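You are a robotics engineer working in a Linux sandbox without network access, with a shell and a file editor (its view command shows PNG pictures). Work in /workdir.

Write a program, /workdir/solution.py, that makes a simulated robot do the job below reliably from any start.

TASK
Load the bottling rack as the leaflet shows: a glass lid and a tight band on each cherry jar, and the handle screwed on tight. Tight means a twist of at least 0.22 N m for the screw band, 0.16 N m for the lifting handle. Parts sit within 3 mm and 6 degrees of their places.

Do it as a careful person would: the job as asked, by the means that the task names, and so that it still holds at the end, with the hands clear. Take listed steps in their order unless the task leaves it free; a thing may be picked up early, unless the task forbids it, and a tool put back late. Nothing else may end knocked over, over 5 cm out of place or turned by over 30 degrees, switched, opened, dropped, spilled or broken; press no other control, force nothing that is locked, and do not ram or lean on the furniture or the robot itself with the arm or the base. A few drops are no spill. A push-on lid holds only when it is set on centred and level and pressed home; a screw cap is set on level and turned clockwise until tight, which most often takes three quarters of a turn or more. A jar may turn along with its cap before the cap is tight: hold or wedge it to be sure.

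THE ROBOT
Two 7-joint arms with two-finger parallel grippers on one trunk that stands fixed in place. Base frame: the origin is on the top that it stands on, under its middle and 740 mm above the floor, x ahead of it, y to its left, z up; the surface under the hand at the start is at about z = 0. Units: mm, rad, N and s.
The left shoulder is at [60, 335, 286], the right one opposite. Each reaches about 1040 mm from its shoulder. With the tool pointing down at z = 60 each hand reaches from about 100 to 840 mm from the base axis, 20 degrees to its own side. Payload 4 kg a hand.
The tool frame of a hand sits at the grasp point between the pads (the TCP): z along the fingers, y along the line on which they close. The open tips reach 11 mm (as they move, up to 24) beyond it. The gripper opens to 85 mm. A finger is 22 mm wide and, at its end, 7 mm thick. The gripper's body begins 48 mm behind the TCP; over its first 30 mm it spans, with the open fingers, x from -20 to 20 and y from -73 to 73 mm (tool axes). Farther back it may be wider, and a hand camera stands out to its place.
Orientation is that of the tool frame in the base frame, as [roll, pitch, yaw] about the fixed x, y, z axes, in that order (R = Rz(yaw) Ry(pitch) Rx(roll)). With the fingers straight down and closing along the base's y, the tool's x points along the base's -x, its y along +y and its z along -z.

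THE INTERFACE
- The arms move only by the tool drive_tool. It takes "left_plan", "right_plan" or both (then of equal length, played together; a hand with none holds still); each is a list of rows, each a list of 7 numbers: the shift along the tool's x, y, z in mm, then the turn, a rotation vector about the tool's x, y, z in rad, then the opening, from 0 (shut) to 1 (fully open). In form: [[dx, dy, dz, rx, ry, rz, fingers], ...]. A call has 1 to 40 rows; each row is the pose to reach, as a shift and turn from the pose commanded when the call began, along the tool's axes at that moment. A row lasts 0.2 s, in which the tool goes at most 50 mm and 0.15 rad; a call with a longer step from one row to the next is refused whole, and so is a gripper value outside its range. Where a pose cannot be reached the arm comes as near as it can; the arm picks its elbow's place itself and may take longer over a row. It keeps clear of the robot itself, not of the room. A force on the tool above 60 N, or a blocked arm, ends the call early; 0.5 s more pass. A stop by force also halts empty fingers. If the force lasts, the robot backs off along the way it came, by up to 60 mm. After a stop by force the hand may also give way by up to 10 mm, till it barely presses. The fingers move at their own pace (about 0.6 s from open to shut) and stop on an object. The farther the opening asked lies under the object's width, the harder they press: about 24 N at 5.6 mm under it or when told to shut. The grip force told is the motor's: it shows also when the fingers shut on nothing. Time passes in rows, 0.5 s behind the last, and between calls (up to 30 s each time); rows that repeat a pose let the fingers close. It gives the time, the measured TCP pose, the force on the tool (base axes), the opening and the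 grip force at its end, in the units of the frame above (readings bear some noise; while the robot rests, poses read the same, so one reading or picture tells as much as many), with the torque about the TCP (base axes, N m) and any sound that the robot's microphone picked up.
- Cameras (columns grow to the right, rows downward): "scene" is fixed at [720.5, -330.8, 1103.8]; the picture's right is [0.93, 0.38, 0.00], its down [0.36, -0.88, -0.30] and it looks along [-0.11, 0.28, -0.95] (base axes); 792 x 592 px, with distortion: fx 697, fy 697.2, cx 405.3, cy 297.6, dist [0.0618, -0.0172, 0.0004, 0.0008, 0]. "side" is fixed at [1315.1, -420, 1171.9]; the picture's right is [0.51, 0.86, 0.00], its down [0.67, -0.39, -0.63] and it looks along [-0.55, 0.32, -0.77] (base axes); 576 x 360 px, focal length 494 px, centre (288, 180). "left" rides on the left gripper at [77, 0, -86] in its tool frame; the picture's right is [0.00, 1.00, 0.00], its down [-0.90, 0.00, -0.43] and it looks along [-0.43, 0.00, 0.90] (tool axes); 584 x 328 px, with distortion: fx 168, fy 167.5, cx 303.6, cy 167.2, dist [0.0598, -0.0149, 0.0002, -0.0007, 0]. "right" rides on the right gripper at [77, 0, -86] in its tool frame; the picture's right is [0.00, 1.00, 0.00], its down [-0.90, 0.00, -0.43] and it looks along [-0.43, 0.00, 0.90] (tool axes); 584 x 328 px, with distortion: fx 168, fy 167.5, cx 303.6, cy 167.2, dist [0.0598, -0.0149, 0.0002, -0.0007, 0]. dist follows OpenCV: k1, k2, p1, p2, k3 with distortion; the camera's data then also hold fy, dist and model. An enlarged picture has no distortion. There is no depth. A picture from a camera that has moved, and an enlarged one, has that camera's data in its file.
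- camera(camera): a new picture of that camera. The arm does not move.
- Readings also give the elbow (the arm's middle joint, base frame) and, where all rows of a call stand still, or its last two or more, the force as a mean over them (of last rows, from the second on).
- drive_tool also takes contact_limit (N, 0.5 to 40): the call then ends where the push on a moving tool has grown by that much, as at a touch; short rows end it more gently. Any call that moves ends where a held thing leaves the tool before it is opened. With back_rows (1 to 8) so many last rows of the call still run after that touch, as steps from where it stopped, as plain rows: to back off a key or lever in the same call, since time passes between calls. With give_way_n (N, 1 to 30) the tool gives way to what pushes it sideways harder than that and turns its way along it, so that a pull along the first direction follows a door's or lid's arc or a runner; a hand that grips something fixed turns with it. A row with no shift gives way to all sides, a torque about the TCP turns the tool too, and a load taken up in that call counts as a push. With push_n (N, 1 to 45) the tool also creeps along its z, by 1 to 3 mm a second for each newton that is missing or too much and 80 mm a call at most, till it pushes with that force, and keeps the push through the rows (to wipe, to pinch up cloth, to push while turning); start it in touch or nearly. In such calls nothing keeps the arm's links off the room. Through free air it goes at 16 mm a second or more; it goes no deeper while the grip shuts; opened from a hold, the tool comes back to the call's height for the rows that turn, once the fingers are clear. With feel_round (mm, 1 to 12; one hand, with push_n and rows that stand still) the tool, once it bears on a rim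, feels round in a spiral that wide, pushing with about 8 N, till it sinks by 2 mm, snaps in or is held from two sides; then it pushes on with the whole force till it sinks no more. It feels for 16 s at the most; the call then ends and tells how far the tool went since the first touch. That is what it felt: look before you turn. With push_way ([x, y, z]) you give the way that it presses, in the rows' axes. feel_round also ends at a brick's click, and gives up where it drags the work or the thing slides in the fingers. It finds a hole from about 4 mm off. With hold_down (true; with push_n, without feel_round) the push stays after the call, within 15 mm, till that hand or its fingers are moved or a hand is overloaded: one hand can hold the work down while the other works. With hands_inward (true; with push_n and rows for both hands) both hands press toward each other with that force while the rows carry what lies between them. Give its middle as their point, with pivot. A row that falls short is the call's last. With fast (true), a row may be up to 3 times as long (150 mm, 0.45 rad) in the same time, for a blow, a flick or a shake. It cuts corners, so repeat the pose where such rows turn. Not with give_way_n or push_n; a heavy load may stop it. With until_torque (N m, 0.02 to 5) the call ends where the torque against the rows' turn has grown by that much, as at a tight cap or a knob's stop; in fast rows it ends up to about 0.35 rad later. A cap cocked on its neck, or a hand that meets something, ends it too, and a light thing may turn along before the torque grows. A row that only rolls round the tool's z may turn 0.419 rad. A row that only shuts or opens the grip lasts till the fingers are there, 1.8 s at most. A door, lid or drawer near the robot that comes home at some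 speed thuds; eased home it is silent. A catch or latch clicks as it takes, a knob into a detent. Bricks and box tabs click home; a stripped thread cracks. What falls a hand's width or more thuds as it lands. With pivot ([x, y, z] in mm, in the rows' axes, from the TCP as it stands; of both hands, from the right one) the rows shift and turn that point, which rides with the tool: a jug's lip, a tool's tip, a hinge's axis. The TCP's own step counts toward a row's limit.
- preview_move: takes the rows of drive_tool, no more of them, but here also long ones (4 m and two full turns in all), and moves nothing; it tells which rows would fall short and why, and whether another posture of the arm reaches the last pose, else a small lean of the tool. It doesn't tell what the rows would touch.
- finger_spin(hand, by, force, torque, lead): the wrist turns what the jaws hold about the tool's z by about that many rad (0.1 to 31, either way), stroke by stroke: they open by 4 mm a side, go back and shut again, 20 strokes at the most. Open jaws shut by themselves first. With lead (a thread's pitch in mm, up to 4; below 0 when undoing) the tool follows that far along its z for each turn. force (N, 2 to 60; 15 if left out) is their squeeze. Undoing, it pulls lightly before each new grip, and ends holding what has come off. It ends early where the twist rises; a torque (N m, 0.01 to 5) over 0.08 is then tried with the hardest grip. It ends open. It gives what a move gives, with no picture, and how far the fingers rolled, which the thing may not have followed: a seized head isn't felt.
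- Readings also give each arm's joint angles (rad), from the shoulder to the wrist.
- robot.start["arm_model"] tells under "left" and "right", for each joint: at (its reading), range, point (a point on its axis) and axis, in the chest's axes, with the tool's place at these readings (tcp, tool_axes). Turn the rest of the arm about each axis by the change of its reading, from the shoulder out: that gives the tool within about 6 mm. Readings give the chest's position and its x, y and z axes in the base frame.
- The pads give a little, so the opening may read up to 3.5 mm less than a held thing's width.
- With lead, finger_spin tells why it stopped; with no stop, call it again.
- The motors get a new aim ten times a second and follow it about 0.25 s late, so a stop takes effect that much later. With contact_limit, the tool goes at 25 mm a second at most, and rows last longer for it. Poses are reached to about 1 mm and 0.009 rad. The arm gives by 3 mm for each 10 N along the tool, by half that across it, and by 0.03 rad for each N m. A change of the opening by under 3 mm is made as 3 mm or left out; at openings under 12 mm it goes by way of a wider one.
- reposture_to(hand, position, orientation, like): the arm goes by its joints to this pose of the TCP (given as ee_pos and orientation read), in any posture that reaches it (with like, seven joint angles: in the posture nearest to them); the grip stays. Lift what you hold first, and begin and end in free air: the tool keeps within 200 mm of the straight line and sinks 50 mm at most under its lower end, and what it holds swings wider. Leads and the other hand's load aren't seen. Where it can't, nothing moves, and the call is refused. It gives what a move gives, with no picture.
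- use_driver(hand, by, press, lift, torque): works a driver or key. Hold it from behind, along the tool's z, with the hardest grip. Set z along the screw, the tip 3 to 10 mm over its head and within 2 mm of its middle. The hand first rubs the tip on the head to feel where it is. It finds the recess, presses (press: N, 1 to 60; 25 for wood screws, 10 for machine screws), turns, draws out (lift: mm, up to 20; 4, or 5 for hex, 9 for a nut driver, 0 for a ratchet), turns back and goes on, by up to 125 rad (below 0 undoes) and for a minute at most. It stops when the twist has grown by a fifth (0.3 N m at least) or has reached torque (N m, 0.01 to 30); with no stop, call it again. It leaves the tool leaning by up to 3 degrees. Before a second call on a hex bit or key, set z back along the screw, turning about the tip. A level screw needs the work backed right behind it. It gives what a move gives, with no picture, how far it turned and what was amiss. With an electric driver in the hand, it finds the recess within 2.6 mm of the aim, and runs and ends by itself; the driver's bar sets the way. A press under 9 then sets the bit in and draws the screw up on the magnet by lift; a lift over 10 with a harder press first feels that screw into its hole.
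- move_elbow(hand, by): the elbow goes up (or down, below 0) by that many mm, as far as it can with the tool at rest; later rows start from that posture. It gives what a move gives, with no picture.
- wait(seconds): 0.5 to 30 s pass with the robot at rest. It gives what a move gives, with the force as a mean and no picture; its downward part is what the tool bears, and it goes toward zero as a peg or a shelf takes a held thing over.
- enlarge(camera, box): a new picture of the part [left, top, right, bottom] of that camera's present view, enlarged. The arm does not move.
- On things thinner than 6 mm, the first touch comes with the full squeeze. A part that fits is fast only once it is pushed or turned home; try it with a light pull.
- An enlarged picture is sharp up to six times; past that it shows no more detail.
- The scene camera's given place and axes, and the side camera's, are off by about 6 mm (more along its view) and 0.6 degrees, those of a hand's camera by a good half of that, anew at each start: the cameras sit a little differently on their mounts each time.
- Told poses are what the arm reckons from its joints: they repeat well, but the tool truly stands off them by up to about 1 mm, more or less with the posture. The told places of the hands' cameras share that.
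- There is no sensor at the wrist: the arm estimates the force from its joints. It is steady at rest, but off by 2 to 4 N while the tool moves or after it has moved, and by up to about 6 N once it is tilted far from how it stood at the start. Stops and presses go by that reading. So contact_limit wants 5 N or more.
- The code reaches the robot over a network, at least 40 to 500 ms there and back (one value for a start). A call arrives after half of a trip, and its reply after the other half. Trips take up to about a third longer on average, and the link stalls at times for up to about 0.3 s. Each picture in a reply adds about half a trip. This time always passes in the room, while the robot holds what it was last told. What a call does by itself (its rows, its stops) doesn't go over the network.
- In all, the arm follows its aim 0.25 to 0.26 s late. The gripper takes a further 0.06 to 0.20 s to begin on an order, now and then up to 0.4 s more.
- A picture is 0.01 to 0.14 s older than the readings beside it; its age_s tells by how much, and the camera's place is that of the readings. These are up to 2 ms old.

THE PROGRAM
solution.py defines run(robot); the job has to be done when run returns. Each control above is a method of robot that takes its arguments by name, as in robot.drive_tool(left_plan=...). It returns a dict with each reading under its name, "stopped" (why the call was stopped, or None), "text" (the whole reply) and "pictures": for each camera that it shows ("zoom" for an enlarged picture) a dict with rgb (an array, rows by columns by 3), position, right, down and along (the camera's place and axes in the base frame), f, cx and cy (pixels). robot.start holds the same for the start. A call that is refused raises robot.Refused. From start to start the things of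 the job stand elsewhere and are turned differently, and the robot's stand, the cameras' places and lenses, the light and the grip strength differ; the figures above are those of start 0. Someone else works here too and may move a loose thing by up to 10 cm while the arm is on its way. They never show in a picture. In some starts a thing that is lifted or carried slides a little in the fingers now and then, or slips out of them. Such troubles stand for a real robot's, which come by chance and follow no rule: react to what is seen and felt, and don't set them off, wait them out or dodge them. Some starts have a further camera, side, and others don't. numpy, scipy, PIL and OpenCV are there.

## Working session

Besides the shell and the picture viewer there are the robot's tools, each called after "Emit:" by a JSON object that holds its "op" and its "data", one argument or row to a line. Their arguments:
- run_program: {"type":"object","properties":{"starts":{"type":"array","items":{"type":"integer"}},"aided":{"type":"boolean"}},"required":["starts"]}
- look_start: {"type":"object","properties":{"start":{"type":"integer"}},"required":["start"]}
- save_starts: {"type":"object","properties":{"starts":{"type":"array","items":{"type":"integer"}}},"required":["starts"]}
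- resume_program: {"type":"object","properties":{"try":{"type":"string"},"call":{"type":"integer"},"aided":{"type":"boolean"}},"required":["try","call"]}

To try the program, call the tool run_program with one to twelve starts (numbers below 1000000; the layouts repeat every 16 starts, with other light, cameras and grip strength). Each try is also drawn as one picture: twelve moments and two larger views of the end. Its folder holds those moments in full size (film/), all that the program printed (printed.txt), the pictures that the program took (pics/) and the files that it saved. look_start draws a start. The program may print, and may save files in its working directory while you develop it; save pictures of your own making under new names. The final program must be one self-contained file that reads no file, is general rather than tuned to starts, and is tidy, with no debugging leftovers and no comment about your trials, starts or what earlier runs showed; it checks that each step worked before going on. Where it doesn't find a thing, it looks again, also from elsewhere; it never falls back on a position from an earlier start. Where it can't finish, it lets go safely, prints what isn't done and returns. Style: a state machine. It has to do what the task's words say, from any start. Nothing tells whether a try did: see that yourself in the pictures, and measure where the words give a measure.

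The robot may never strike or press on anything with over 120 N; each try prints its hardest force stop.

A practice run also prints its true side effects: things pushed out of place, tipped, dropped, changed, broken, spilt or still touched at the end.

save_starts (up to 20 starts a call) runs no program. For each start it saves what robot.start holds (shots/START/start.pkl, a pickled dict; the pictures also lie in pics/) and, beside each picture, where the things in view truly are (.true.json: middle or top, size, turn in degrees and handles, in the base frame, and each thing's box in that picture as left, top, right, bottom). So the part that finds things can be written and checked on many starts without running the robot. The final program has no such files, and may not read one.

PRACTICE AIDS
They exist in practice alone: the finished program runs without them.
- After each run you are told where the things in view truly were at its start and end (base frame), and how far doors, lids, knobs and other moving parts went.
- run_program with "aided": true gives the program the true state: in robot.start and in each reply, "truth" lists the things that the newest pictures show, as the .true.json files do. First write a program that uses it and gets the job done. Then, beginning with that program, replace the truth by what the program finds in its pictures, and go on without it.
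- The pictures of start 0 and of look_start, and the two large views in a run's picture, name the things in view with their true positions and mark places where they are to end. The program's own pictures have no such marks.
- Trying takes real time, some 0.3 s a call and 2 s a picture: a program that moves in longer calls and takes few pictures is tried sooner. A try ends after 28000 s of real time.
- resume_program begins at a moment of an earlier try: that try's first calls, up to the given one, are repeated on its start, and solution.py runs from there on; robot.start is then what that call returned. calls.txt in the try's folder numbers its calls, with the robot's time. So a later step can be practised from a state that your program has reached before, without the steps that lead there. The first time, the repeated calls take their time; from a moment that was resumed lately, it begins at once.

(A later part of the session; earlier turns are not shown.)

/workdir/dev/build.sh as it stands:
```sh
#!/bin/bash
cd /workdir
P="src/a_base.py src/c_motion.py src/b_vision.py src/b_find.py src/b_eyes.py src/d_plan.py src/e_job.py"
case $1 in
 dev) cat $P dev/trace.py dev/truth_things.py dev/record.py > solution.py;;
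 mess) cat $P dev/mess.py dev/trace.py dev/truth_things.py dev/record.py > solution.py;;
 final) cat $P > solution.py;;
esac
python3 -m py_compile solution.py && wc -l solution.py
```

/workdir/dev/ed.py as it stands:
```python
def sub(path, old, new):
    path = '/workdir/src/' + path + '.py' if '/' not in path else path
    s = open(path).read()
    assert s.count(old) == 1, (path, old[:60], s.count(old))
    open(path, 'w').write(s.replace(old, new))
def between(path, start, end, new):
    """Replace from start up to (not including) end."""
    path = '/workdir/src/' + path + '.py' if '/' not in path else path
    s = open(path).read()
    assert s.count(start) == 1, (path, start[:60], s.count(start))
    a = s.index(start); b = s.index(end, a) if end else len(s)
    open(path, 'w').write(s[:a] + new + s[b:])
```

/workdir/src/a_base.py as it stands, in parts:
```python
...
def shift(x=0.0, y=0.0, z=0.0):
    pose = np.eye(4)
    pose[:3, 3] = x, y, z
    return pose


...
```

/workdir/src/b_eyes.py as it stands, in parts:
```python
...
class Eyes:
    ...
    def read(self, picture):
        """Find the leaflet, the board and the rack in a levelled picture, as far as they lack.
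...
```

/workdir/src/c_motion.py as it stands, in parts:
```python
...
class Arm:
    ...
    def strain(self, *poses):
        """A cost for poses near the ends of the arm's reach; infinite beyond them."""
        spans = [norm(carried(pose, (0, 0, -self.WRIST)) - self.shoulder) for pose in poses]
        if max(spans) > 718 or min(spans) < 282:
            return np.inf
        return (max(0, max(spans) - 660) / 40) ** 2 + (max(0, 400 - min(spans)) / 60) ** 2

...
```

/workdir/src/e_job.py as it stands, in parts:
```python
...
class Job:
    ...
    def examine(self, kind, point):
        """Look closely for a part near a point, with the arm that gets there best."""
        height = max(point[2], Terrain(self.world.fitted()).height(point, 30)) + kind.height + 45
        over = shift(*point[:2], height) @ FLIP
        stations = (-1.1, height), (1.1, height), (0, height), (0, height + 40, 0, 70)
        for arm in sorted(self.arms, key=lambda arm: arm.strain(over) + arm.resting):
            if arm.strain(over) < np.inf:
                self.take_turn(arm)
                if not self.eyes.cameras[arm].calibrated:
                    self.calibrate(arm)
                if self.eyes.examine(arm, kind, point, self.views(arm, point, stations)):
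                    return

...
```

```bash
cd /workdir; cat src/d_plan.py
```

```text
# ------------------------------------------------------------------------------- planning

PLAY = 12           # the fingers open this much wider than a thing
LIFT = 16           # a thing that cannot sag is raised this far before it travels
HOVER = 9           # and stops this far over its seat
FIRST_TURN = 0.9    # takes a screwed part into its thread
MOST_LEAN = np.radians(62)


@dataclass(frozen=True)
class Grip:
    """Where the pads meet a thing."""
    width: float
    height: float           # on the thing's axis, where a point of the pads lies:
    depth: float = 4.5      # this far behind their tips
    side: float = 0         # and this far off their middle
    heading: float = 0      # of the first side from which it is taken
    least_pitch: float = 0

    def hold(self, angle, pitch=0.0):
        """The tool's pose in the thing's frame, for a heading and a lean about the pads' axis."""
        return (turn(z=self.heading + angle) @ shift(z=self.height) @ turn(y=pitch) @ FLIP
                @ shift(self.side, 0, self.depth - finger_reach(self.width)))


# The grips on each kind of thing, the best first.
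GRIPS = {
    JAR: [Grip(width, height, 10, heading=angle)
          for width, angle in ((JAR.width, 0), (58, TAU / 12)) for height in (33, 43, 24)],
    LID: [Grip(LID.width, height, side=side)
          for height, side in ((10, 0), (10, 8), (10, -8), (6.5, 8), (6.5, -8))],
    BAND: [Grip(BAND.width, 10.5, side=side) for side in (0, 8, -8)],
    HANDLE: [Grip(HANDLE.width, 102.5)] + [
        Grip(8, 60, side=side, heading=TAU / 4, least_pitch=0.65) for side in (0, 8, -8)],
    RACK: [Grip(RACK.width, 18, heading=TAU / 4)]}

# The leans at which a part may be let go on the board. A lid or band drops flat from the small
# ones; on its side or upside down it waits to be taken again.
ON_ITS_SIDE, UPSIDE_DOWN = TAU / 4, TAU / 2
RESTS = {LID: (0, 0.17, 0.35, 0.7, 1.05, 1.3, UPSIDE_DOWN),
         BAND: (0, 0.17, 0.35, 0.7, ON_ITS_SIDE, UPSIDE_DOWN)}


@dataclass
class Plan:
    """How one thing is taken and where it is set down."""
    arm: Arm
    thing: Thing
    hold: np.ndarray            # the tool's pose in the thing's frame
    width: float                # between the pads
    goal: np.ndarray = None     # the thing's pose when it is set down
    place: int = None           # on the rack; None for a free spot
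    cost: float = 0.0

    @property
    def kind(self):
        return self.thing.kind

    @property
    def grasp(self):
        return self.thing.pose @ self.hold

    @property
    def release(self):
        return self.goal @ self.hold

    @property
    def hover(self):
        if self.place is None:
            return shift(z=HOVER) @ self.release
        return self.goal @ shift(z=HOVER + self.kind.entry - self.kind.seat) @ self.hold

    @property
    def arrival(self):
        """Where the way ends: high enough for a thing that has sagged."""
        return shift(z=self.kind.sag) @ self.hover

    @property
    def load(self):
        """Points on the hand and on the thing that it holds, sagged or not, in the tool frame."""
        cloud = thing_cloud(self.kind)
        return np.r_[hand_cloud(self.width),
                     carried(inv(self.hold), np.r_[cloud, cloud - self.kind.sag * UP])]

    def drawn_back(self, tool, gap=45):
        """The pose behind a tool pose at which the finger tips clear the thing by a gap."""
        top = carried(inv(self.hold), thing_cloud(self.kind))[:, 2].min()
        return tool @ shift(z=top - finger_reach(self.width) - gap)


def plain_hold(kind, angle=0.0):
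    return GRIPS[kind][0].hold(angle)


def headings(kind):
    return np.arange(kind.sides) * TAU / kind.sides


def best_spots(spots, count=5, distance=40):
    """The cheapest of pairs of a cost and a pose that lie a distance apart."""
    return spread(spots, lambda spot: spot[0], count, lambda a, b: apart(a[1], b[1]) < distance)


class Planner:
    """Chooses the arm, the grasp, the place and the way."""

    def __init__(self, world, arms):
        self.world, self.arms = world, arms
        self.failed = []    # tool poses at which a grasp has come to nothing

    def terrain(self, without=None, place=None):
        """The terrain but for one thing and for what sits at one place of the rack."""
        world = self.world
        things = [thing for thing in world.fixtures() + world.loose if thing is not without]
        return Terrain(things + world.fitted(but=place))

    def has_the_table(self, arm):
        return all(other.resting for other in self.arms if other is not arm)

    def travel(self, arm, joints, goal, terrain, load=None):
        """The way to a tool pose and the joint angles at its end, or None for both.

        An empty hand keeps high up while a part lies where it is not known."""
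        start = arm.forward(joints)[0]
        roll = arm.roll_between(joints, start, goal)
        if load is None:
            hand = np.r_[hand_cloud(FULL_OPENING), hand_cloud(55), hand_cloud(20)[::3]]
            paths = terrain.routes(arm, hand, start, goal, roll, gap=25, step=45,
                                   floor=170 if self.world.lacks_parts else 0)
        else:
            paths = terrain.routes(arm, load, start, goal, roll, gap=11, step=30, floor=0)
        for path in paths:
            after = arm.follow(joints, path)
            if after is not None:
                return path, after
        return None, None

    def way_to_view(self, arm, station):
        """A way to a tool pose near a station, at which the open hand is clear of all things."""
        terrain, hand, goals = self.terrain(), hand_cloud(FULL_OPENING), []
        for offset in grid(120, 40):
            goal = shift(*offset) @ station
            rise = max(25 - terrain.gap(carried(goal, hand), 30), 0)
            goal = shift(z=rise) @ goal
            goals.append((rise + 0.7 * norm(offset) + 20 * arm.strain(goal), goal))
        for _, goal in best_spots([goal for goal in goals if goal[0] < np.inf], 3, 60):
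            path, _ = self.travel(arm, arm.joints, goal, terrain)
            if path and arm.can_follow(path):
                return path
        return None

    def hand_cost(self, plan, tool, terrain):
        """A cost for taking or leaving a plan's thing at a tool pose."""
        back = plan.drawn_back(tool)
        strain = plan.arm.strain(tool, back)
        if strain == np.inf:
            return strain
        between = shift(*(back[:3, 3] - tool[:3, 3]) / 3) @ tool
        cloud = np.r_[hand_cloud(plan.width), hand_cloud(plan.width + PLAY)]
        return strain + terrain.crowding(cloud, (tool, between, back))

    def grasps(self, thing, terrain, grips, pitches):
        """Plans without a goal, one for each way to take the thing."""
        plans = []
        for (rank, grip), angle, pitch in itertools.product(
                enumerate(grips), headings(thing.kind), pitches):
            hold = grip.hold(angle, pitch)
            tool = thing.pose @ hold
            if abs(pitch) < grip.least_pitch or tilt(tool @ FLIP) > MOST_LEAN:
                continue
            cost = 0.7 * min(rank, 2) + 3 * abs(pitch) + 1.5 * tilt(tool @ FLIP) + 4 * sum(
                apart(tool, other) < 15 and norm(rotation_vector(inv(tool) @ other)) < 0.4
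                for other in self.failed)
            for arm in self.arms:
                plan = Plan(arm, thing, hold, grip.width)
                plan.cost = cost + self.hand_cost(plan, tool, terrain)
                if plan.cost < np.inf:
                    roll = arm.roll_between(arm.joints, arm.pose, tool)
                    wound = abs(roll - arm.roll_sign * arm.joints[6])
                    plan.cost += 0.4 * abs(roll) + max(0, wound - 2) + 1.5 * arm.resting
                    plans.append(plan)
        return spread(plans, lambda plan: plan.cost, 24, lambda a, b: (
            a.arm is b.arm and norm(rotation_vector(inv(a.hold) @ b.hold)) < 0.33
            and abs(a.hold[2, 3] - b.hold[2, 3]) < 8))

    def plain_grasps(self, thing, terrain):
        """The grasps along a part's axis."""
        grips = [grip for grip in GRIPS[thing.kind] if not grip.side and not grip.heading]
        return self.grasps(thing, terrain, grips, [0.0])

    def with_goal(self, plan, goal, place, terrain):
        """The plan completed by a goal."""
        plan = replace(plan, goal=goal, place=place)
        roll = wrapped(heading(plan.release) - heading(plan.grasp))
        plan.cost += 0.6 * abs(roll) + self.hand_cost(plan, plan.release, terrain)
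        return plan

    def carry(self, plan, joints, terrain):
        """The way from a grasp to over the goal, if the arm can finish from there."""
        arm = plan.arm
        lifted = shift(z=LIFT + 1.6 * plan.kind.sag) @ arm.forward(joints)[0]
        joints = arm.follow(joints, [lifted])
        if joints is None:
            return None
        path, joints = self.travel(arm, joints, plan.arrival, terrain, plan.load)
        if path is None:
            return None
        screwed = plan.kind.pitch and plan.place is not None
        last = plan.release @ turn(z=FIRST_TURN if screwed else 0)
        if arm.follow(joints, [plan.release, last, plan.drawn_back(last)]) is None:
            return None
        return [lifted, *path]

    def first_feasible(self, plans, terrain):
        """The cheapest plan that the arm can carry out from where it is."""
        surroundings = self.terrain()
        arrivals, tries = {}, Counter()
        for plan in sorted((p for p in plans if p.cost < np.inf), key=lambda p: p.cost):
            arm, key = plan.arm, (plan.arm, id(plan.hold))
            if key not in arrivals:
                way, joints = self.travel(arm, arm.joints, plan.drawn_back(plan.grasp),
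                                          surroundings)
                arrivals[key] = way, arm.follow(joints, [plan.grasp]) if way else None
            way, joints = arrivals[key]
            tries[key] += 1
            if joints is None or tries[key] > 12:
                continue
            onward = self.carry(plan, joints, terrain)
            if onward and (not self.has_the_table(arm)
                           or arm.can_follow([*way, plan.grasp, *onward, plan.release])):
                return plan
        return None

    def candidates(self, kind):
        """The loose parts of a kind: first what has fallen on the rack, then the handiest."""
        world, busy = self.world, [arm for arm in self.arms if not arm.resting]

        def effort(thing):
            strain = sum(min(2, arm.strain(thing.pose @ plain_hold(kind))) for arm in busy)
            return (world.inside_rack(thing.pose[:3, 3]) < 0,
                    apart(thing.pose, world.rack.pose) + 100 * strain)

        return sorted((thing for thing in world.loose if thing.kind is kind), key=effort)

    def fitting(self, thing):
        """A plan that takes a flat-lying part straight to a place on the rack."""
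        if tilt(thing.pose) > FLAT:
            return None
        world, kind, terrain = self.world, thing.kind, self.terrain(without=thing)
        grasps = self.plain_grasps(thing, terrain)
        angles = headings(kind)[::max(1, kind.sides // 8)]
        for place in sorted(world.places_for(kind),
                            key=lambda place: -apart(world.seat(place, 0), thing.pose)):
            if terrain.gap(carried(world.seat(place, kind.entry + 5), thing_cloud(kind)), 0) < 0:
                continue
            seat, beside = world.seat(place, kind.seat), self.terrain(thing, place)
            plan = self.first_feasible([self.with_goal(grasp, seat @ turn(z=angle), place, beside)
                                        for grasp in grasps for angle in angles], terrain)
            if plan:
                return plan
        return None

    def retaking(self, thing, place):
        """A plan that takes hold of a screwed part where it sits on the rack."""
        terrain = self.terrain(place=place)
        return self.first_feasible([self.with_goal(grasp, thing.pose, place, terrain)
                                    for grasp in self.plain_grasps(thing, terrain)], terrain)

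    def board_spots(self, border, spacing):
        points = corners(*(np.arange(border - half, half - border + 1, spacing)
                           for half in BOARD_HALF), (BOARD.height,))
        return [upright(point) for point in carried(self.world.board.pose, points)]

    def free_spots(self, thing):
        """Clear, flat spots on the board from which the part can be taken to the rack."""
        world, kind = self.world, thing.kind
        terrain = Terrain([other for other in world.things() if other not in (thing, world.board)])
        seats = [world.seat(place, kind.seat) @ plain_hold(kind)
                 for place in world.places_for(kind) or range(STUD)]
        to_rack = {arm: min(map(arm.strain, seats)) for arm in self.arms}
        room = kind.radius + (8 if tilt(thing.pose) < TOPPLED else 25)
        disc = np.concatenate([ring(radius, 5, 24) for radius in np.linspace(0, room, 5)])
        spots = []
        for spot in self.board_spots(40, 15):
            tool = spot @ plain_hold(kind)
            cost = terrain.crowding(disc, [spot]) + min(
                arm.strain(tool, shift(z=70) @ tool) + to_rack[arm] for arm in self.arms)
            if cost < np.inf and apart(spot, thing.pose) > 30:
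                spots.append((2 * cost + apart(spot, thing.pose) / 60
                              + apart(spot, world.rack.pose) / 150, spot))
        return best_spots(spots)

    def rack_spots(self):
        """Clear spots on the board where the rack stands on all its feet."""
        world, rack = self.world, self.world.rack
        terrain = Terrain([thing for thing in world.things() if thing not in (rack, world.board)])
        plate = corners(*[np.linspace(-84, 84, 15)] * 2, (5,))
        spots = []
        for spot in self.board_spots(88, 10):
            spot = spot @ turn(z=heading(rack.pose))
            cost = terrain.crowding(plate, [spot])
            if cost < np.inf and world.inside_board(carried(spot, RACK_FEET)).min() > 8:
                spots.append((cost + apart(spot, rack.pose) / 30, spot))
        return best_spots(spots)

    def settings(self, grasp, spots, terrain):
        """Plans that set a grasped thing on the spots, the cheaper the more they right it."""
        kind, hold, pose = grasp.kind, grasp.hold, grasp.thing.pose
        pitch, plans = tilt(hold @ FLIP), []
        rolls = ((0,) if kind is RACK else (0, -0.7, 0.7) if tilt(pose) < TOPPLED
                 else np.arange(8) * TAU / 8)
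        for rest in RESTS.get(kind, (0,)):
            gains = rest < max(0.36, tilt(pose) - 0.5)
            if not (-0.01 < pitch - rest < MOST_LEAN if gains else abs(pitch - rest) < 0.6):
                continue
            leaning = grounded(kind, turn(*-rest * np.sign(hold[2, 0] + 1e-6) * hold[:3, 1]))
            for (cost, spot), roll in itertools.product(spots, rolls):
                goal = upright(spot[:3, 3], heading(pose) + roll) @ leaning
                plan = self.with_goal(grasp, goal, None, terrain)
                plan.cost += cost + 4 * rest + 2 * max(pitch - rest - 0.6, 0) + 20 * (not gains)
                plans.append(plan)
        return plans

    def staging(self, thing):
        """A plan that moves a thing to a spot where it lies flat and in good reach."""
        kind, terrain = thing.kind, self.terrain(without=thing)
        spots = self.rack_spots() if kind is RACK else self.free_spots(thing)
        most = 0 if kind is RACK else 5 if tilt(thing.pose) < TOPPLED else 18 if kind.round else 6
        grasps = self.grasps(thing, terrain, GRIPS[kind],
                             np.radians(10) * np.arange(-most, most + 1))
        return self.first_feasible(
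            [plan for grasp in grasps for plan in self.settings(grasp, spots, terrain)], terrain)
```

```bash
cd /workdir; cat > /tmp/e.py <<'E'
exec(open('dev/ed.py').read())
sub('e_job','''        for arm in sorted(self.arms, key=lambda arm: arm.strain(over) + arm.resting):
            if arm.strain(over) < np.inf:
''','''        efforts = {arm: arm.resting + min(arm.strain(shift(*offset) @ over) + norm(offset) / 30
                                          for offset in grid(80, 40)) for arm in self.arms}
        for arm in sorted(self.arms, key=efforts.get):
            if efforts[arm] < np.inf:
''')
E
python3 /tmp/e.py; dev/build.sh dev; awk 'length>100{print FILENAME": "FNR}' src/*.py; cat dev/sum.py | head -40; cat dev/mess.py
```

```text
2650 solution.py
"""Summary of runs: usage sum.py NNN [maxlines] [starts...]"""
import sys, glob, re
for d in sorted(glob.glob(f'/workdir/runs/{sys.argv[1]}_start*'), key=lambda d: int(d.split('start')[1])):
    if sys.argv[3:] and d.split('start')[1] not in sys.argv[3:]: continue
    L = open(d + '/log.txt').read().split('\n')
    print('==', d.split('_')[-1], L[-2][:6], 'moves', sum('] grasp' in l for l in L), 'staged', sum('] set_aside' in l for l in L), 'examined', sum('~ examine' in l for l in L), '|', L[-3][:110])
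    n = 0
    for i, l in enumerate(L[:-3]):
        m = re.search(r'slid \[(.*?)\] (\d+)', l); e = re.search(r'err \[(.*?)\]', l)
        odd = (l and not l.startswith(('[', '    ~', '    |', '    * ')) or '~ held' in l and 'FAILED' in l or re.search(r'placed #\d+ False', l) or '~ search' in l or 'NO LEAF' in l or '~ examine' in l
               or l.startswith('    |') and not re.search('rolled|rose to the torque|torque against|torque grew|fall short|left the tool', l)
               or m and (max(abs(float(x)) for x in m[1].split()) > 4 or int(m[2]) > 5) or e and max(abs(float(x)) for x in e[1].split()) > 2.5
               or '] choose' in l and 'None' in l and int(re.search(r'tilt (\d+)', l)[1]) > 35)
        l = re.sub(r' +', ' ', l.strip()).replace('; the commanded pose is now the measured one', '').replace('the right arm was stopped: stopped in', '').replace('the left arm was stopped: stopped in', '').replace('. ', ' ').replace('[ ', '[')
        if odd and n < int((sys.argv + [8])[2]): print(' ', i + 1, l[:130]); n += 1

# ---- development only: lets go of things on the way and feigns faults, to practise the recovery
import random
_ODDS = {JAR: 0.25, LID: 0.25, BAND: 0.25, HANDLE: 0.6, RACK: 0}
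def _rng(job):
    if not hasattr(job, 'rng'):
        job.rng = random.Random(int(job.link.robot.start['pictures']['scene']['rgb'][::7, ::7].sum())); job.drops = Counter()
    return job.rng
_carry = Job.carry
def _messy(self):
    plan, arm, w, rng = self.plan, self.plan.arm, self.world, _rng(self)
    if plan.place is None or self.drops[plan.kind] >= 1 or rng.random() > _ODDS[plan.kind]:
        return _carry(self)
    self.drops[plan.kind] += 1
    path = self.planner.carry(plan, arm.joints, self.planner.terrain(without=plan.thing))
    poses = in_steps(arm.pose, path, 30) + [path[-1]]
    k = rng.randrange(2, len(poses))
    rows = as_rows(arm.pose, (poses + [poses[-1]] * 3)[:k + 3], 0.0)[:40]
    for r in rows[max(k - 1, 0):]: r[6] = (plan.width + 5) / 85
    arm.drive(rows); arm.grip(0)
    raise Setback('DROP %s row %d/%d over %s' % (plan.kind.name, k, len(poses), carried(inv(w.rack.pose), (poses[k] @ inv(plan.hold))[:3, 3]).round()))
Job.carry = _messy
def _feigned(name, odds):
    f = getattr(Job, name)
    def g(self, *a):
        rng = _rng(self)
        if not self.drops[name, self.plan.kind is HANDLE] and rng.random() < odds * (3 if self.plan.kind is HANDLE else 1):
            self.drops[name, self.plan.kind is HANDLE] += 1; raise Setback('FEIGNED in ' + name)
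        return f(self, *a)
    setattr(Job, name, g)
_feigned('regrip', 0.03); _feigned('aim', 0.03)
```

Emit:
{"op": "run_program", "data": {
  "starts": [67,48,122,78,80,81,82,84,85,88,89,92],
  "aided": true
}}

```text
start 67: the program ran to its end; ended at 818 s after 481 calls; force stops 0; side effects: none; picture: runs/024_start67/film.png
truly, at the start (base frame, mm): bottling rack middle [401.0, -10.0, 22.0], turned -123.0 degrees; cherry jar middle [189.0, 118.0, 46.0], turned 70.0 degrees; glass seal lid middle [563.0, 127.0, 15.0], turned -173.0 degrees; cherry jar middle [240.0, 36.0, 46.0], turned 0.0 degrees; glass seal lid middle [571.0, -68.0, 17.0], turned 171.0 degrees; cherry jar middle [130.0, -84.0, 46.0], turned 0.0 degrees; glass seal lid middle [668.0, 71.0, 17.0], turned 0.0 degrees; cherry jar middle [240.0, -84.0, 46.0], turned 0.0 degrees; glass seal lid middle [668.0, -24.0, 17.0], turned 0.0 degrees; screw band middle [668.0, -119.0, 21.0], turned 0.0 degrees; screw band middle [737.0, 94.0, 21.0], turned 155.0 degrees; screw band middle [777.0, -1.0, 21.0], turned 71.0 degrees; screw band middle [826.0, -148.0, 15.0], turned 119.0 degrees; lifting handle middle [580.0, 71.0, 70.0], turned 0.0 degrees; bottling board middle [430.0, -24.0, 11.0], turned 0.0 degrees
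truly, at the end (base frame, mm): bottling rack middle [401.0, -10.0, 22.0], turned -123.0 degrees; cherry jar middle [341.0, -22.0, 53.0], turned 58.0 degrees; glass seal lid middle [414.0, -68.0, 90.0], turned -138.0 degrees; cherry jar middle [414.0, -69.0, 53.0], turned -2.0 degrees; glass seal lid middle [341.0, -22.0, 90.0], turned 171.0 degrees; cherry jar middle [388.0, 50.0, 53.0], turned -3.0 degrees; glass seal lid middle [460.0, 3.0, 90.0], turned -8.0 degrees; cherry jar middle [460.0, 3.0, 53.0], turned -3.0 degrees; glass seal lid middle [388.0, 50.0, 90.0], turned 17.0 degrees; screw band middle [341.0, -22.0, 88.0], turned 161.0 degrees; screw band middle [388.0, 50.0, 88.0], turned -47.0 degrees; screw band middle [414.0, -69.0, 88.0], turned -98.0 degrees; screw band middle [460.0, 3.0, 88.0], turned -61.0 degrees; lifting handle middle [401.0, -10.0, 82.0], turned 57.0 degrees
The rack is loaded.

start 48: the program ran to its end; ended at 867 s after 458 calls; force stops 0; side effects: none; picture: runs/024_start48/film.png
truly, at the start (base frame, mm): bottling rack middle [430.0, -44.0, 22.0], turned 0.0 degrees; cherry jar middle [107.0, 71.0, 46.0], turned 56.0 degrees; glass seal lid middle [509.0, 102.0, 17.0], turned 84.0 degrees; cherry jar middle [399.0, 88.0, 46.0], turned 8.0 degrees; glass seal lid middle [476.0, -176.0, 14.0], turned 173.0 degrees; cherry jar middle [130.0, -84.0, 46.0], turned 0.0 degrees; glass seal lid middle [691.0, 86.0, 17.0], turned 85.0 degrees; cherry jar middle [240.0, -84.0, 46.0], turned 0.0 degrees; glass seal lid middle [670.0, 10.0, 17.0], turned 4.0 degrees; screw band middle [668.0, -119.0, 21.0], turned 0.0 degrees; screw band middle [799.0, 99.0, 20.0], turned 155.0 degrees; screw band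 middle [806.0, -9.0, 19.0], turned 99.0 degrees; screw band middle [756.0, -119.0, 21.0], turned 0.0 degrees; lifting handle middle [580.0, 71.0, 70.0], turned 0.0 degrees; bottling board middle [430.0, -24.0, 11.0], turned 0.0 degrees; bottling rack leaflet middle [773.0, 260.0, 133.0], turned 0.0 degrees
truly, at the end (base frame, mm): bottling rack middle [430.0, -44.0, 22.0], turned 0.0 degrees; cherry jar middle [473.0, -1.0, 53.0], turned 58.0 degrees; glass seal lid middle [387.0, -87.0, 90.0], turned 74.0 degrees; cherry jar middle [473.0, -86.0, 53.0], turned 0.0 degrees; glass seal lid middle [473.0, 0.0, 90.0], turned -174.0 degrees; cherry jar middle [387.0, -87.0, 53.0], turned 1.0 degrees; glass seal lid middle [387.0, -1.0, 90.0], turned 106.0 degrees; cherry jar middle [387.0, -1.0, 53.0], turned 1.0 degrees; glass seal lid middle [473.0, -86.0, 90.0], turned -4.0 degrees; screw band middle [387.0, -1.0, 88.0], turned 164.0 degrees; screw band middle [473.0, -86.0, 88.0], turned -31.0 degrees; screw band middle [473.0, -1.0, 88.0], turned -109.0 degrees; screw band middle [387.0, -87.0, 88.0], turned -166.0 degrees; lifting handle middle [430.0, -44.0, 82.0], turned 0.0 degrees
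The rack is loaded.

start 122: the program ran to its end; ended at 757 s after 434 calls; force stops 0; side effects: none; picture: runs/024_start122/film.png
truly, at the start (base frame, mm): bottling rack middle [430.0, -44.0, 22.0], turned 0.0 degrees; cherry jar middle [149.0, 95.0, 46.0], turned 159.0 degrees; glass seal lid middle [313.0, 87.0, 17.0], turned 110.0 degrees; cherry jar middle [266.0, 9.0, 46.0], turned -25.0 degrees; glass seal lid middle [467.0, -166.0, 17.0], turned 154.0 degrees; cherry jar middle [130.0, -84.0, 46.0], turned 0.0 degrees; glass seal lid middle [691.0, 99.0, 17.0], turned 107.0 degrees; cherry jar middle [240.0, -84.0, 46.0], turned 0.0 degrees; glass seal lid middle [668.0, -24.0, 17.0], turned 0.0 degrees; screw band middle [668.0, -119.0, 21.0], turned 0.0 degrees; screw band middle [756.0, 71.0, 21.0], turned 0.0 degrees; screw band middle [756.0, -24.0, 21.0], turned 0.0 degrees; screw band middle [756.0, -119.0, 21.0], turned 0.0 degrees; lifting handle middle [580.0, 71.0, 70.0], turned 0.0 degrees; bottling board middle [430.0, -24.0, 11.0], turned 0.0 degrees
truly, at the end (base frame, mm): bottling rack middle [430.0, -44.0, 22.0], turned 0.0 degrees; cherry jar middle [386.0, -87.0, 53.0], turned 120.0 degrees; glass seal lid middle [472.0, -86.0, 90.0], turned 93.0 degrees; cherry jar middle [473.0, -86.0, 53.0], turned 0.0 degrees; glass seal lid middle [387.0, -1.0, 90.0], turned 170.0 degrees; cherry jar middle [387.0, 0.0, 53.0], turned -1.0 degrees; glass seal lid middle [472.0, 0.0, 90.0], turned 100.0 degrees; cherry jar middle [472.0, 0.0, 53.0], turned 0.0 degrees; glass seal lid middle [387.0, -86.0, 90.0], turned 3.0 degrees; screw band middle [387.0, 0.0, 88.0], turned 167.0 degrees; screw band middle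 [473.0, -86.0, 88.0], turned 159.0 degrees; screw band middle [386.0, -87.0, 88.0], turned 164.0 degrees; screw band middle [472.0, 0.0, 88.0], turned 163.0 degrees; lifting handle middle [430.0, -44.0, 82.0], turned 0.0 degrees
The rack is loaded.

start 78: the program ran to its end; ended at 827 s after 479 calls; force stops 0; side effects: none; picture: runs/024_start78/film.png
truly, at the start (base frame, mm): bottling rack middle [385.0, 13.0, 22.0], turned 86.0 degrees; cherry jar middle [111.0, 107.0, 46.0], turned 120.0 degrees; glass seal lid middle [470.0, 149.0, 7.0], turned 143.0 degrees; cherry jar middle [216.0, 62.0, 46.0], turned 23.0 degrees; glass seal lid middle [580.0, -119.0, 17.0], turned 0.0 degrees; cherry jar middle [130.0, -84.0, 46.0], turned 0.0 degrees; glass seal lid middle [672.0, 61.0, 17.0], turned 84.0 degrees; cherry jar middle [240.0, -84.0, 46.0], turned 0.0 degrees; glass seal lid middle [668.0, -24.0, 17.0], turned 0.0 degrees; screw band middle [668.0, -119.0, 21.0], turned 0.0 degrees; screw band middle [767.0, 105.0, 21.0], turned -49.0 degrees; screw band middle [766.0, -18.0, 21.0], turned 57.0 degrees; screw band middle [853.0, -141.0, 11.0], turned 162.0 degrees; lifting handle middle [580.0, 71.0, 70.0], turned 0.0 degrees; bottling board middle [430.0, -24.0, 11.0], turned 0.0 degrees
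truly, at the end (base frame, mm): bottling rack middle [385.0, 13.0, 22.0], turned 86.0 degrees; cherry jar middle [345.0, 59.0, 53.0], turned 147.0 degrees; glass seal lid middle [339.0, -27.0, 90.0], turned 146.0 degrees; cherry jar middle [339.0, -27.0, 53.0], turned 27.0 degrees; glass seal lid middle [345.0, 59.0, 90.0], turned 14.0 degrees; cherry jar middle [425.0, -33.0, 53.0], turned 26.0 degrees; glass seal lid middle [424.0, -33.0, 90.0], turned 70.0 degrees; cherry jar middle [431.0, 53.0, 53.0], turned 27.0 degrees; glass seal lid middle [431.0, 53.0, 90.0], turned -22.0 degrees; screw band middle [345.0, 59.0, 88.0], turned 175.0 degrees; screw band middle [431.0, 53.0, 88.0], turned 123.0 degrees; screw band middle [339.0, -27.0, 88.0], turned -131.0 degrees; screw band middle [425.0, -33.0, 88.0], turned -30.0 degrees; lifting handle middle [385.0, 13.0, 82.0], turned 86.0 degrees
The rack is loaded.

start 80: the program ran to its end; ended at 874 s after 490 calls; force stops 0; side effects: none; picture: runs/024_start80/film.png
truly, at the start (base frame, mm): bottling rack middle [430.0, -44.0, 22.0], turned 0.0 degrees; cherry jar middle [107.0, 71.0, 46.0], turned 56.0 degrees; glass seal lid middle [509.0, 102.0, 17.0], turned 84.0 degrees; cherry jar middle [399.0, 88.0, 46.0], turned 8.0 degrees; glass seal lid middle [476.0, -176.0, 14.0], turned 173.0 degrees; cherry jar middle [130.0, -84.0, 46.0], turned 0.0 degrees; glass seal lid middle [691.0, 86.0, 17.0], turned 85.0 degrees; cherry jar middle [240.0, -84.0, 46.0], turned 0.0 degrees; glass seal lid middle [670.0, 10.0, 17.0], turned 4.0 degrees; screw band middle [668.0, -119.0, 21.0], turned 0.0 degrees; screw band middle [799.0, 99.0, 20.0], turned 155.0 degrees; screw band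 middle [806.0, -9.0, 19.0], turned 99.0 degrees; screw band middle [756.0, -119.0, 21.0], turned 0.0 degrees; lifting handle middle [580.0, 71.0, 70.0], turned 0.0 degrees; bottling board middle [430.0, -24.0, 11.0], turned 0.0 degrees; bottling rack leaflet middle [773.0, 260.0, 133.0], turned 0.0 degrees
truly, at the end (base frame, mm): bottling rack middle [430.0, -44.0, 22.0], turned 0.0 degrees; cherry jar middle [387.0, -86.0, 53.0], turned 61.0 degrees; glass seal lid middle [387.0, -86.0, 90.0], turned 49.0 degrees; cherry jar middle [473.0, -87.0, 53.0], turned 1.0 degrees; glass seal lid middle [387.0, 0.0, 90.0], turned 175.0 degrees; cherry jar middle [387.0, -1.0, 53.0], turned 0.0 degrees; glass seal lid middle [473.0, -1.0, 90.0], turned 95.0 degrees; cherry jar middle [473.0, 0.0, 53.0], turned -1.0 degrees; glass seal lid middle [473.0, -88.0, 90.0], turned -7.0 degrees; screw band middle [387.0, -1.0, 88.0], turned -166.0 degrees; screw band middle [473.0, 0.0, 88.0], turned -30.0 degrees; screw band middle [473.0, -87.0, 88.0], turned -84.0 degrees; screw band middle [387.0, -86.0, 88.0], turned -176.0 degrees; lifting handle middle [430.0, -44.0, 82.0], turned 0.0 degrees
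The rack is loaded.

start 81: the program ran to its end; ended at 781 s after 452 calls; force stops 0; side effects: none; picture: runs/024_start81/film.png
truly, at the start (base frame, mm): bottling rack middle [430.0, -44.0, 22.0], turned 0.0 degrees; cherry jar middle [147.0, 97.0, 46.0], turned -3.0 degrees; glass seal lid middle [486.0, 144.0, 7.0], turned 38.0 degrees; cherry jar middle [296.0, 97.0, 46.0], turned -167.0 degrees; glass seal lid middle [580.0, -119.0, 17.0], turned 0.0 degrees; cherry jar middle [130.0, -84.0, 46.0], turned 0.0 degrees; glass seal lid middle [686.0, 65.0, 17.0], turned 45.0 degrees; cherry jar middle [240.0, -84.0, 46.0], turned 0.0 degrees; glass seal lid middle [681.0, -13.0, 17.0], turned -145.0 degrees; screw band middle [668.0, -119.0, 21.0], turned 0.0 degrees; screw band middle [796.0, 49.0, 21.0], turned -167.0 degrees; screw band middle [820.0, -44.0, 16.0], turned 27.0 degrees; screw band middle [824.0, -172.0, 15.0], turned 44.0 degrees; lifting handle middle [580.0, 71.0, 70.0], turned 0.0 degrees; bottling board middle [430.0, -24.0, 11.0], turned 0.0 degrees
truly, at the end (base frame, mm): bottling rack middle [430.0, -44.0, 22.0], turned 0.0 degrees; cherry jar middle [387.0, -87.0, 53.0], turned 0.0 degrees; glass seal lid middle [387.0, -87.0, 90.0], turned 28.0 degrees; cherry jar middle [472.0, -86.0, 53.0], turned -180.0 degrees; glass seal lid middle [387.0, -2.0, 90.0], turned 14.0 degrees; cherry jar middle [387.0, -1.0, 53.0], turned 0.0 degrees; glass seal lid middle [473.0, -1.0, 90.0], turned 29.0 degrees; cherry jar middle [472.0, -1.0, 53.0], turned 0.0 degrees; glass seal lid middle [473.0, -86.0, 90.0], turned -126.0 degrees; screw band middle [387.0, -1.0, 88.0], turned 180.0 degrees; screw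 band middle [387.0, -87.0, 88.0], turned -1.0 degrees; screw band middle [472.0, -1.0, 88.0], turned -144.0 degrees; screw band middle [472.0, -86.0, 88.0], turned -164.0 degrees; lifting handle middle [430.0, -44.0, 82.0], turned 0.0 degrees
The rack is loaded.

start 82: the program ran to its end; ended at 911 s after 493 calls; force stops 0; side effects: none; picture: runs/024_start82/film.png
truly, at the start (base frame, mm): bottling rack middle [430.0, -44.0, 22.0], turned 0.0 degrees; cherry jar middle [143.0, 140.0, 42.0], turned 129.0 degrees; glass seal lid middle [465.0, 87.0, 17.0], turned -68.0 degrees; cherry jar middle [283.0, 36.0, 46.0], turned -120.0 degrees; glass seal lid middle [587.0, -58.0, 17.0], turned 20.0 degrees; cherry jar middle [130.0, -84.0, 46.0], turned 0.0 degrees; glass seal lid middle [678.0, 104.0, 17.0], turned -44.0 degrees; cherry jar middle [240.0, -84.0, 46.0], turned 0.0 degrees; glass seal lid middle [673.0, 8.0, 17.0], turned 173.0 degrees; screw band middle [668.0, -119.0, 21.0], turned 0.0 degrees; screw band middle [756.0, 71.0, 21.0], turned 0.0 degrees; screw band middle [786.0, -39.0, 21.0], turned 60.0 degrees; screw band middle [819.0, -164.0, 16.0], turned 173.0 degrees; lifting handle middle [580.0, 71.0, 70.0], turned 0.0 degrees; bottling board middle [430.0, -24.0, 11.0], turned 0.0 degrees
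truly, at the end (base frame, mm): bottling rack middle [430.0, -44.0, 22.0], turned 0.0 degrees; cherry jar middle [473.0, -1.0, 53.0], turned 121.0 degrees; glass seal lid middle [388.0, -86.0, 90.0], turned -82.0 degrees; cherry jar middle [473.0, -86.0, 53.0], turned -120.0 degrees; glass seal lid middle [387.0, 0.0, 90.0], turned 18.0 degrees; cherry jar middle [387.0, -87.0, 53.0], turned 1.0 degrees; glass seal lid middle [473.0, -86.0, 90.0], turned -23.0 degrees; cherry jar middle [387.0, -1.0, 53.0], turned 1.0 degrees; glass seal lid middle [473.0, -1.0, 90.0], turned 155.0 degrees; screw band middle [387.0, -1.0, 88.0], turned 162.0 degrees; screw band middle [387.0, -87.0, 88.0], turned 152.0 degrees; screw band middle [473.0, -1.0, 88.0], turned -125.0 degrees; screw band middle [473.0, -86.0, 88.0], turned -7.0 degrees; lifting handle middle [430.0, -44.0, 82.0], turned 0.0 degrees
The rack is loaded.

start 84: the program ran to its end; ended at 1041 s after 483 calls; force stops 0; side effects: none; picture: runs/024_start84/film.png
truly, at the start (base frame, mm): bottling rack middle [430.0, -44.0, 22.0], turned 0.0 degrees; cherry jar middle [197.0, 120.0, 46.0], turned 43.0 degrees; glass seal lid middle [506.0, 137.0, 12.0], turned 106.0 degrees; cherry jar middle [331.0, 96.0, 46.0], turned 147.0 degrees; glass seal lid middle [481.0, -193.0, 7.0], turned -46.0 degrees; cherry jar middle [130.0, -84.0, 46.0], turned 0.0 degrees; glass seal lid middle [684.0, 105.0, 17.0], turned 7.0 degrees; cherry jar middle [240.0, -84.0, 46.0], turned 0.0 degrees; glass seal lid middle [668.0, -24.0, 17.0], turned 0.0 degrees; screw band middle [828.0, -102.0, 11.0], turned -82.0 degrees; screw band middle [747.0, 85.0, 21.0], turned 94.0 degrees; screw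 band middle [799.0, -12.0, 21.0], turned 150.0 degrees; screw band middle [756.0, -119.0, 21.0], turned 0.0 degrees; lifting handle middle [580.0, 71.0, 70.0], turned 0.0 degrees; bottling board middle [430.0, -24.0, 11.0], turned 0.0 degrees; bottling rack leaflet middle [800.0, 246.0, 133.0], turned 1.0 degrees
truly, at the end (base frame, mm): bottling rack middle [430.0, -44.0, 22.0], turned 0.0 degrees; cherry jar middle [472.0, 0.0, 53.0], turned 61.0 degrees; glass seal lid middle [386.0, -86.0, 90.0], turned 110.0 degrees; cherry jar middle [472.0, -87.0, 53.0], turned 119.0 degrees; glass seal lid middle [387.0, 0.0, 90.0], turned -40.0 degrees; cherry jar middle [386.0, -86.0, 53.0], turned 0.0 degrees; glass seal lid middle [471.0, -87.0, 90.0], turned 21.0 degrees; cherry jar middle [386.0, -1.0, 53.0], turned 0.0 degrees; glass seal lid middle [472.0, 0.0, 90.0], turned 20.0 degrees; screw band middle [472.0, -87.0, 88.0], turned 88.0 degrees; screw band middle [386.0, -86.0, 88.0], turned -77.0 degrees; screw band middle [472.0, 0.0, 88.0], turned -26.0 degrees; screw band middle [386.0, -1.0, 88.0], turned -166.0 degrees; lifting handle middle [430.0, -44.0, 82.0], turned 0.0 degrees
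The rack is loaded.

start 85: the program ran to its end; ended at 893 s after 495 calls; force stops 0; side effects: none; picture: runs/024_start85/film.png
truly, at the start (base frame, mm): bottling rack middle [394.0, -42.0, 22.0], turned -78.0 degrees; cherry jar middle [137.0, 104.0, 46.0], turned 117.0 degrees; glass seal lid middle [325.0, 117.0, 17.0], turned -32.0 degrees; cherry jar middle [243.0, 70.0, 46.0], turned -103.0 degrees; glass seal lid middle [492.0, -211.0, 7.0], turned 93.0 degrees; cherry jar middle [130.0, -84.0, 46.0], turned 0.0 degrees; glass seal lid middle [663.0, 94.0, 17.0], turned -136.0 degrees; cherry jar middle [240.0, -84.0, 46.0], turned 0.0 degrees; glass seal lid middle [665.0, -5.0, 17.0], turned -51.0 degrees; screw band middle [668.0, -119.0, 21.0], turned 0.0 degrees; screw band middle [789.0, 50.0, 21.0], turned -11.0 degrees; screw band middle [756.0, -24.0, 21.0], turned 0.0 degrees; screw band middle [831.0, -117.0, 11.0], turned 85.0 degrees; lifting handle middle [580.0, 71.0, 70.0], turned 0.0 degrees; bottling board middle [430.0, -24.0, 11.0], turned 0.0 degrees
truly, at the end (base frame, mm): bottling rack middle [393.0, -42.0, 22.0], turned -78.0 degrees; cherry jar middle [342.0, -9.0, 53.0], turned 163.0 degrees; glass seal lid middle [444.0, -74.0, 90.0], turned -16.0 degrees; cherry jar middle [361.0, -92.0, 53.0], turned -137.0 degrees; glass seal lid middle [342.0, -8.0, 90.0], turned 105.0 degrees; cherry jar middle [444.0, -74.0, 53.0], turned 41.0 degrees; glass seal lid middle [426.0, 9.0, 90.0], turned -116.0 degrees; cherry jar middle [426.0, 10.0, 53.0], turned -17.0 degrees; glass seal lid middle [361.0, -92.0, 90.0], turned -57.0 degrees; screw band middle [342.0, -9.0, 88.0], turned -171.0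 degrees; screw band middle [426.0, 10.0, 88.0], turned 172.0 degrees; screw band middle [361.0, -92.0, 88.0], turned 176.0 degrees; screw band middle [444.0, -74.0, 88.0], turned -123.0 degrees; lifting handle middle [393.0, -42.0, 82.0], turned -78.0 degrees
The rack is loaded.

start 88: the program ran to its end; ended at 806 s after 445 calls; force stops 0; side effects: none; picture: runs/024_start88/film.png
truly, at the start (base frame, mm): bottling rack middle [306.0, 220.0, 22.0], turned -90.0 degrees; cherry jar middle [425.0, 502.0, 46.0], turned 39.0 degrees; glass seal lid middle [494.0, 280.0, 7.0], turned 160.0 degrees; cherry jar middle [446.0, 189.0, 46.0], turned -166.0 degrees; glass seal lid middle [184.0, 146.0, 17.0], turned 28.0 degrees; cherry jar middle [266.0, 520.0, 46.0], turned -90.0 degrees; glass seal lid middle [421.0, -18.0, 17.0], turned -90.0 degrees; cherry jar middle [266.0, 410.0, 46.0], turned -90.0 degrees; glass seal lid middle [317.0, -51.0, 17.0], turned 100.0 degrees; screw band middle [231.0, -18.0, 21.0], turned -90.0 degrees; screw band middle [440.0, -106.0, 21.0], turned 127.0 degrees; screw band middle [320.0, -165.0, 17.0], turned -122.0 degrees; screw band middle [211.0, -181.0, 11.0], turned 122.0 degrees; lifting handle middle [421.0, 70.0, 70.0], turned -90.0 degrees; bottling rack leaflet middle [610.0, -155.0, 133.0], turned -88.0 degrees; bottling board middle [326.0, 220.0, 11.0], turned -90.0 degrees
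truly, at the end (base frame, mm): bottling rack middle [306.0, 220.0, 22.0], turned -90.0 degrees; cherry jar middle [349.0, 178.0, 53.0], turned 30.0 degrees; glass seal lid middle [349.0, 178.0, 90.0], turned 166.0 degrees; cherry jar middle [263.0, 263.0, 53.0], turned -150.0 degrees; glass seal lid middle [348.0, 263.0, 90.0], turned 41.0 degrees; cherry jar middle [263.0, 178.0, 53.0], turned -90.0 degrees; glass seal lid middle [262.0, 263.0, 90.0], turned -82.0 degrees; cherry jar middle [348.0, 263.0, 53.0], turned -90.0 degrees; glass seal lid middle [263.0, 177.0, 90.0], turned 104.0 degrees; screw band middle [348.0, 263.0, 88.0], turned 82.0 degrees; screw band middle [263.0, 263.0, 88.0], turned -39.0 degrees; screw band middle [263.0, 178.0, 88.0], turned 49.0 degrees; screw band middle [349.0, 178.0, 88.0], turned -54.0 degrees; lifting handle middle [306.0, 220.0, 82.0], turned -90.0 degrees
The rack is loaded.

start 89: the program ran to its end; ended at 965 s after 450 calls; force stops 0; side effects: none; picture: runs/024_start89/film.png
truly, at the start (base frame, mm): bottling rack middle [430.0, -44.0, 22.0], turned 0.0 degrees; cherry jar middle [130.0, 36.0, 46.0], turned 0.0 degrees; glass seal lid middle [458.0, 89.0, 17.0], turned -154.0 degrees; cherry jar middle [209.0, 135.0, 43.0], turned -148.0 degrees; glass seal lid middle [580.0, -119.0, 17.0], turned 0.0 degrees; cherry jar middle [130.0, -84.0, 46.0], turned 0.0 degrees; glass seal lid middle [684.0, 113.0, 17.0], turned -20.0 degrees; cherry jar middle [240.0, -84.0, 46.0], turned 0.0 degrees; glass seal lid middle [677.0, -35.0, 17.0], turned 160.0 degrees; screw band middle [668.0, -119.0, 21.0], turned 0.0 degrees; screw band middle [756.0, 71.0, 21.0], turned 0.0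 degrees; screw band middle [772.0, -25.0, 21.0], turned -103.0 degrees; screw band middle [829.0, -117.0, 11.0], turned 0.0 degrees; lifting handle middle [580.0, 71.0, 70.0], turned 0.0 degrees; bottling board middle [430.0, -24.0, 11.0], turned 0.0 degrees
truly, at the end (base frame, mm): bottling rack middle [430.0, -44.0, 22.0], turned 0.0 degrees; cherry jar middle [386.0, -1.0, 53.0], turned 0.0 degrees; glass seal lid middle [386.0, -86.0, 90.0], turned -167.0 degrees; cherry jar middle [386.0, -86.0, 53.0], turned -122.0 degrees; glass seal lid middle [386.0, -1.0, 90.0], turned 8.0 degrees; cherry jar middle [472.0, -86.0, 53.0], turned -2.0 degrees; glass seal lid middle [472.0, 0.0, 90.0], turned 1.0 degrees; cherry jar middle [472.0, 0.0, 53.0], turned 0.0 degrees; glass seal lid middle [472.0, -86.0, 90.0], turned 179.0 degrees; screw band middle [386.0, -1.0, 88.0], turned -165.0 degrees; screw band middle [472.0, -86.0, 88.0], turned 151.0 degrees; screw band middle [386.0, -86.0, 88.0], turned 89.0 degrees; screw band middle [472.0, 0.0, 88.0], turned 178.0 degrees; lifting handle middle [430.0, -44.0, 82.0], turned 0.0 degrees
The rack is loaded.

start 92: the program ran to its end; ended at 1115 s after 528 calls; force stops 0; side effects: none; picture: runs/024_start92/film.png
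truly, at the start (base frame, mm): bottling rack middle [430.0, -44.0, 22.0], turned 0.0 degrees; cherry jar middle [195.0, 118.0, 46.0], turned -19.0 degrees; glass seal lid middle [321.0, 78.0, 17.0], turned 27.0 degrees; cherry jar middle [401.0, 88.0, 46.0], turned 152.0 degrees; glass seal lid middle [488.0, -206.0, 7.0], turned -162.0 degrees; cherry jar middle [130.0, -84.0, 46.0], turned 0.0 degrees; glass seal lid middle [688.0, 36.0, 17.0], turned 4.0 degrees; cherry jar middle [240.0, -84.0, 46.0], turned 0.0 degrees; glass seal lid middle [668.0, -24.0, 17.0], turned 0.0 degrees; screw band middle [668.0, -119.0, 21.0], turned 0.0 degrees; screw band middle [816.0, 100.0, 17.0], turned -126.0 degrees; screw band middle [757.0, 1.0, 21.0], turned 90.0 degrees; screw band middle [756.0, -119.0, 21.0], turned 0.0 degrees; lifting handle middle [580.0, 71.0, 70.0], turned 0.0 degrees; bottling board middle [430.0, -24.0, 11.0], turned 0.0 degrees
truly, at the end (base frame, mm): bottling rack middle [430.0, -43.0, 22.0], turned 0.0 degrees; cherry jar middle [387.0, -86.0, 53.0], turned 0.0 degrees; glass seal lid middle [473.0, -87.0, 90.0], turned 32.0 degrees; cherry jar middle [472.0, -86.0, 53.0], turned -180.0 degrees; glass seal lid middle [387.0, 0.0, 90.0], turned -171.0 degrees; cherry jar middle [387.0, 0.0, 53.0], turned 0.0 degrees; glass seal lid middle [472.0, 0.0, 90.0], turned 18.0 degrees; cherry jar middle [472.0, 0.0, 53.0], turned 0.0 degrees; glass seal lid middle [387.0, -86.0, 90.0], turned -23.0 degrees; screw band middle [387.0, 0.0, 88.0], turned 171.0 degrees; screw band middle [472.0, -86.0, 88.0], turned 41.0 degrees; screw band middle [387.0, -86.0, 88.0], turned -115.0 degrees; screw band middle [472.0, 0.0, 88.0], turned 170.0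 degrees; lifting handle middle [430.0, -43.0, 82.0], turned -1.0 degrees
The rack is loaded.
```

```bash
cd /workdir; python3 dev/sum.py 024 8
```

```text
== start48 [856 + moves 17 staged 4 examined 0 | The rack is loaded.
  114 ~ held #63 0.62 slid [0.1 -1.6 -2.1] 6 err [-0.9 -1.3 0 ] tilt 6/5 yaw 0.0
  237 ~ held #105 0.43 slid [-3.2 -5.8 0.1] 4 err [-1.7 0.5 -1.1] tilt 4/4 yaw -0.1
== start67 [808 + moves 17 staged 4 examined 1 | The rack is loaded.
  3 ~ search #9 stacks [0, 0, 0, 0, 0] loose j j j j h b16 b b b l l l rack [408.8 -6.2 10 ] 58 board [444.4 -17.5]
  4 ~ search #18 stacks [0, 0, 0, 0, 0] loose j j j j h b16 b b b l l l rack [408.8 -6.2 10 ] 58 board [444.4 -17.5]
  7 ~ examine #31 lid at [563 131 15.]: ['0.96'] err [-0.7 -1.5 -1 ] tilt 36/37 yaw 0.0 missing 0
  95 [269 +0 cpu 1.3] choose right lid at [562 121 8.] tilt 36 -> None [565 7 10.] pitch 30 cost 7.2
== start78 [817 + moves 19 staged 6 examined 0 | The rack is loaded.
  204 ~ look #92 band 1.62 moved 2.9 tilt 0 err [1.2 -1 -2.8] tilt 0/0 yaw 0.0
== start80 [864 + moves 18 staged 4 examined 2 | The rack is loaded.
  4 ~ examine #13 handle at [590 70 70.]: ['1.06'] err [-0.8 -0.4 -1.5] tilt 0/0 yaw -0.9 missing 0
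  27 grasp: the jar is not where it was
  31 ~ examine #33 jar at [298 -83 46.]: ['1.22'] err [-0.5 0.6 0.5] tilt 0/0 yaw 0.1 missing 0
== start81 [776 + moves 17 staged 4 examined 0 | The rack is loaded.
== start82 [902 + moves 20 staged 7 examined 0 | The rack is loaded.
== start84 [1034  moves 18 staged 5 examined 0 | The rack is loaded.
  255 ~ held #112 0.39 slid [-1.2 -3.6 -10 ] 2 err [-2.9 -0 -1.2] tilt 2/2 yaw 0.3
  258 the handle stands +6 mm from its seat
  262 the handle stands +6 mm from its seat
  263 ~ held #116 0.41 slid [-5.5 -5.9 0.9] 4 err [-2.5 0.1 -0.9] tilt 4/3 yaw 0.5
== start85 [885 + moves 18 staged 3 examined 2 | The rack is loaded.
  46 carry:  row 3 (right hand): the held thing left the tool
  50 ~ examine #42 jar at [237 69 46.]: ['1.15'] err [-0.6 -0.2 1.3] tilt 0/0 yaw 0.1 missing 0
  74 carry:  row 3 (right hand): the held thing left the tool
  78 ~ examine #62 jar at [134 108 46.]: ['1.15'] err [-0.4 -0.2 1 ] tilt 0/0 yaw -0.5 missing 0
  198 ~ look #107 band 1.81 moved 3.2 tilt 0 err [-1.1 2.2 -2.8] tilt 0/0 yaw 0.0
== start88 [800 + moves 16 staged 3 examined 0 | The rack is loaded.
== start89 [958 + moves 17 staged 4 examined 0 | The rack is loaded.
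== start92 [1108  moves 19 staged 3 examined 4 | The rack is loaded.
  5 ~ examine #13 handle at [581 76 70.]: ['1.05'] err [-0.1 0.3 -1 ] tilt 0/0 yaw -0.2 missing 0
  43 carry:  row 3 (left hand): the held thing left the tool
  47 ~ examine #40 jar at [127 -89 46.]: ['1.08'] err [0.2 0.7 0.9] tilt 0/0 yaw 0.1 missing 0
  75 ~ held #55 0.57 slid [0.2 -1 -6 ] 0 err [-0.2 -0.3 -0.4] tilt 1/0 yaw -0.5
  89 ~ held #62 0.55 slid [0.1 -0.6 -7.5] 0 err [0.6 -0.2 -2.1] tilt 1/0 yaw 0.0
  131 carry:  row 9 (left hand): the held thing left the tool
  135 ~ examine #88 lid at [613 -53 17.]: ['1.06'] err [-0 -0.1 -1 ] tilt 0/0 yaw 0.0 missing 0
  214 carry:  row 2 (right hand): the held thing left the tool
== start122 [752 + moves 16 staged 3 examined 0 | The rack is loaded.
```

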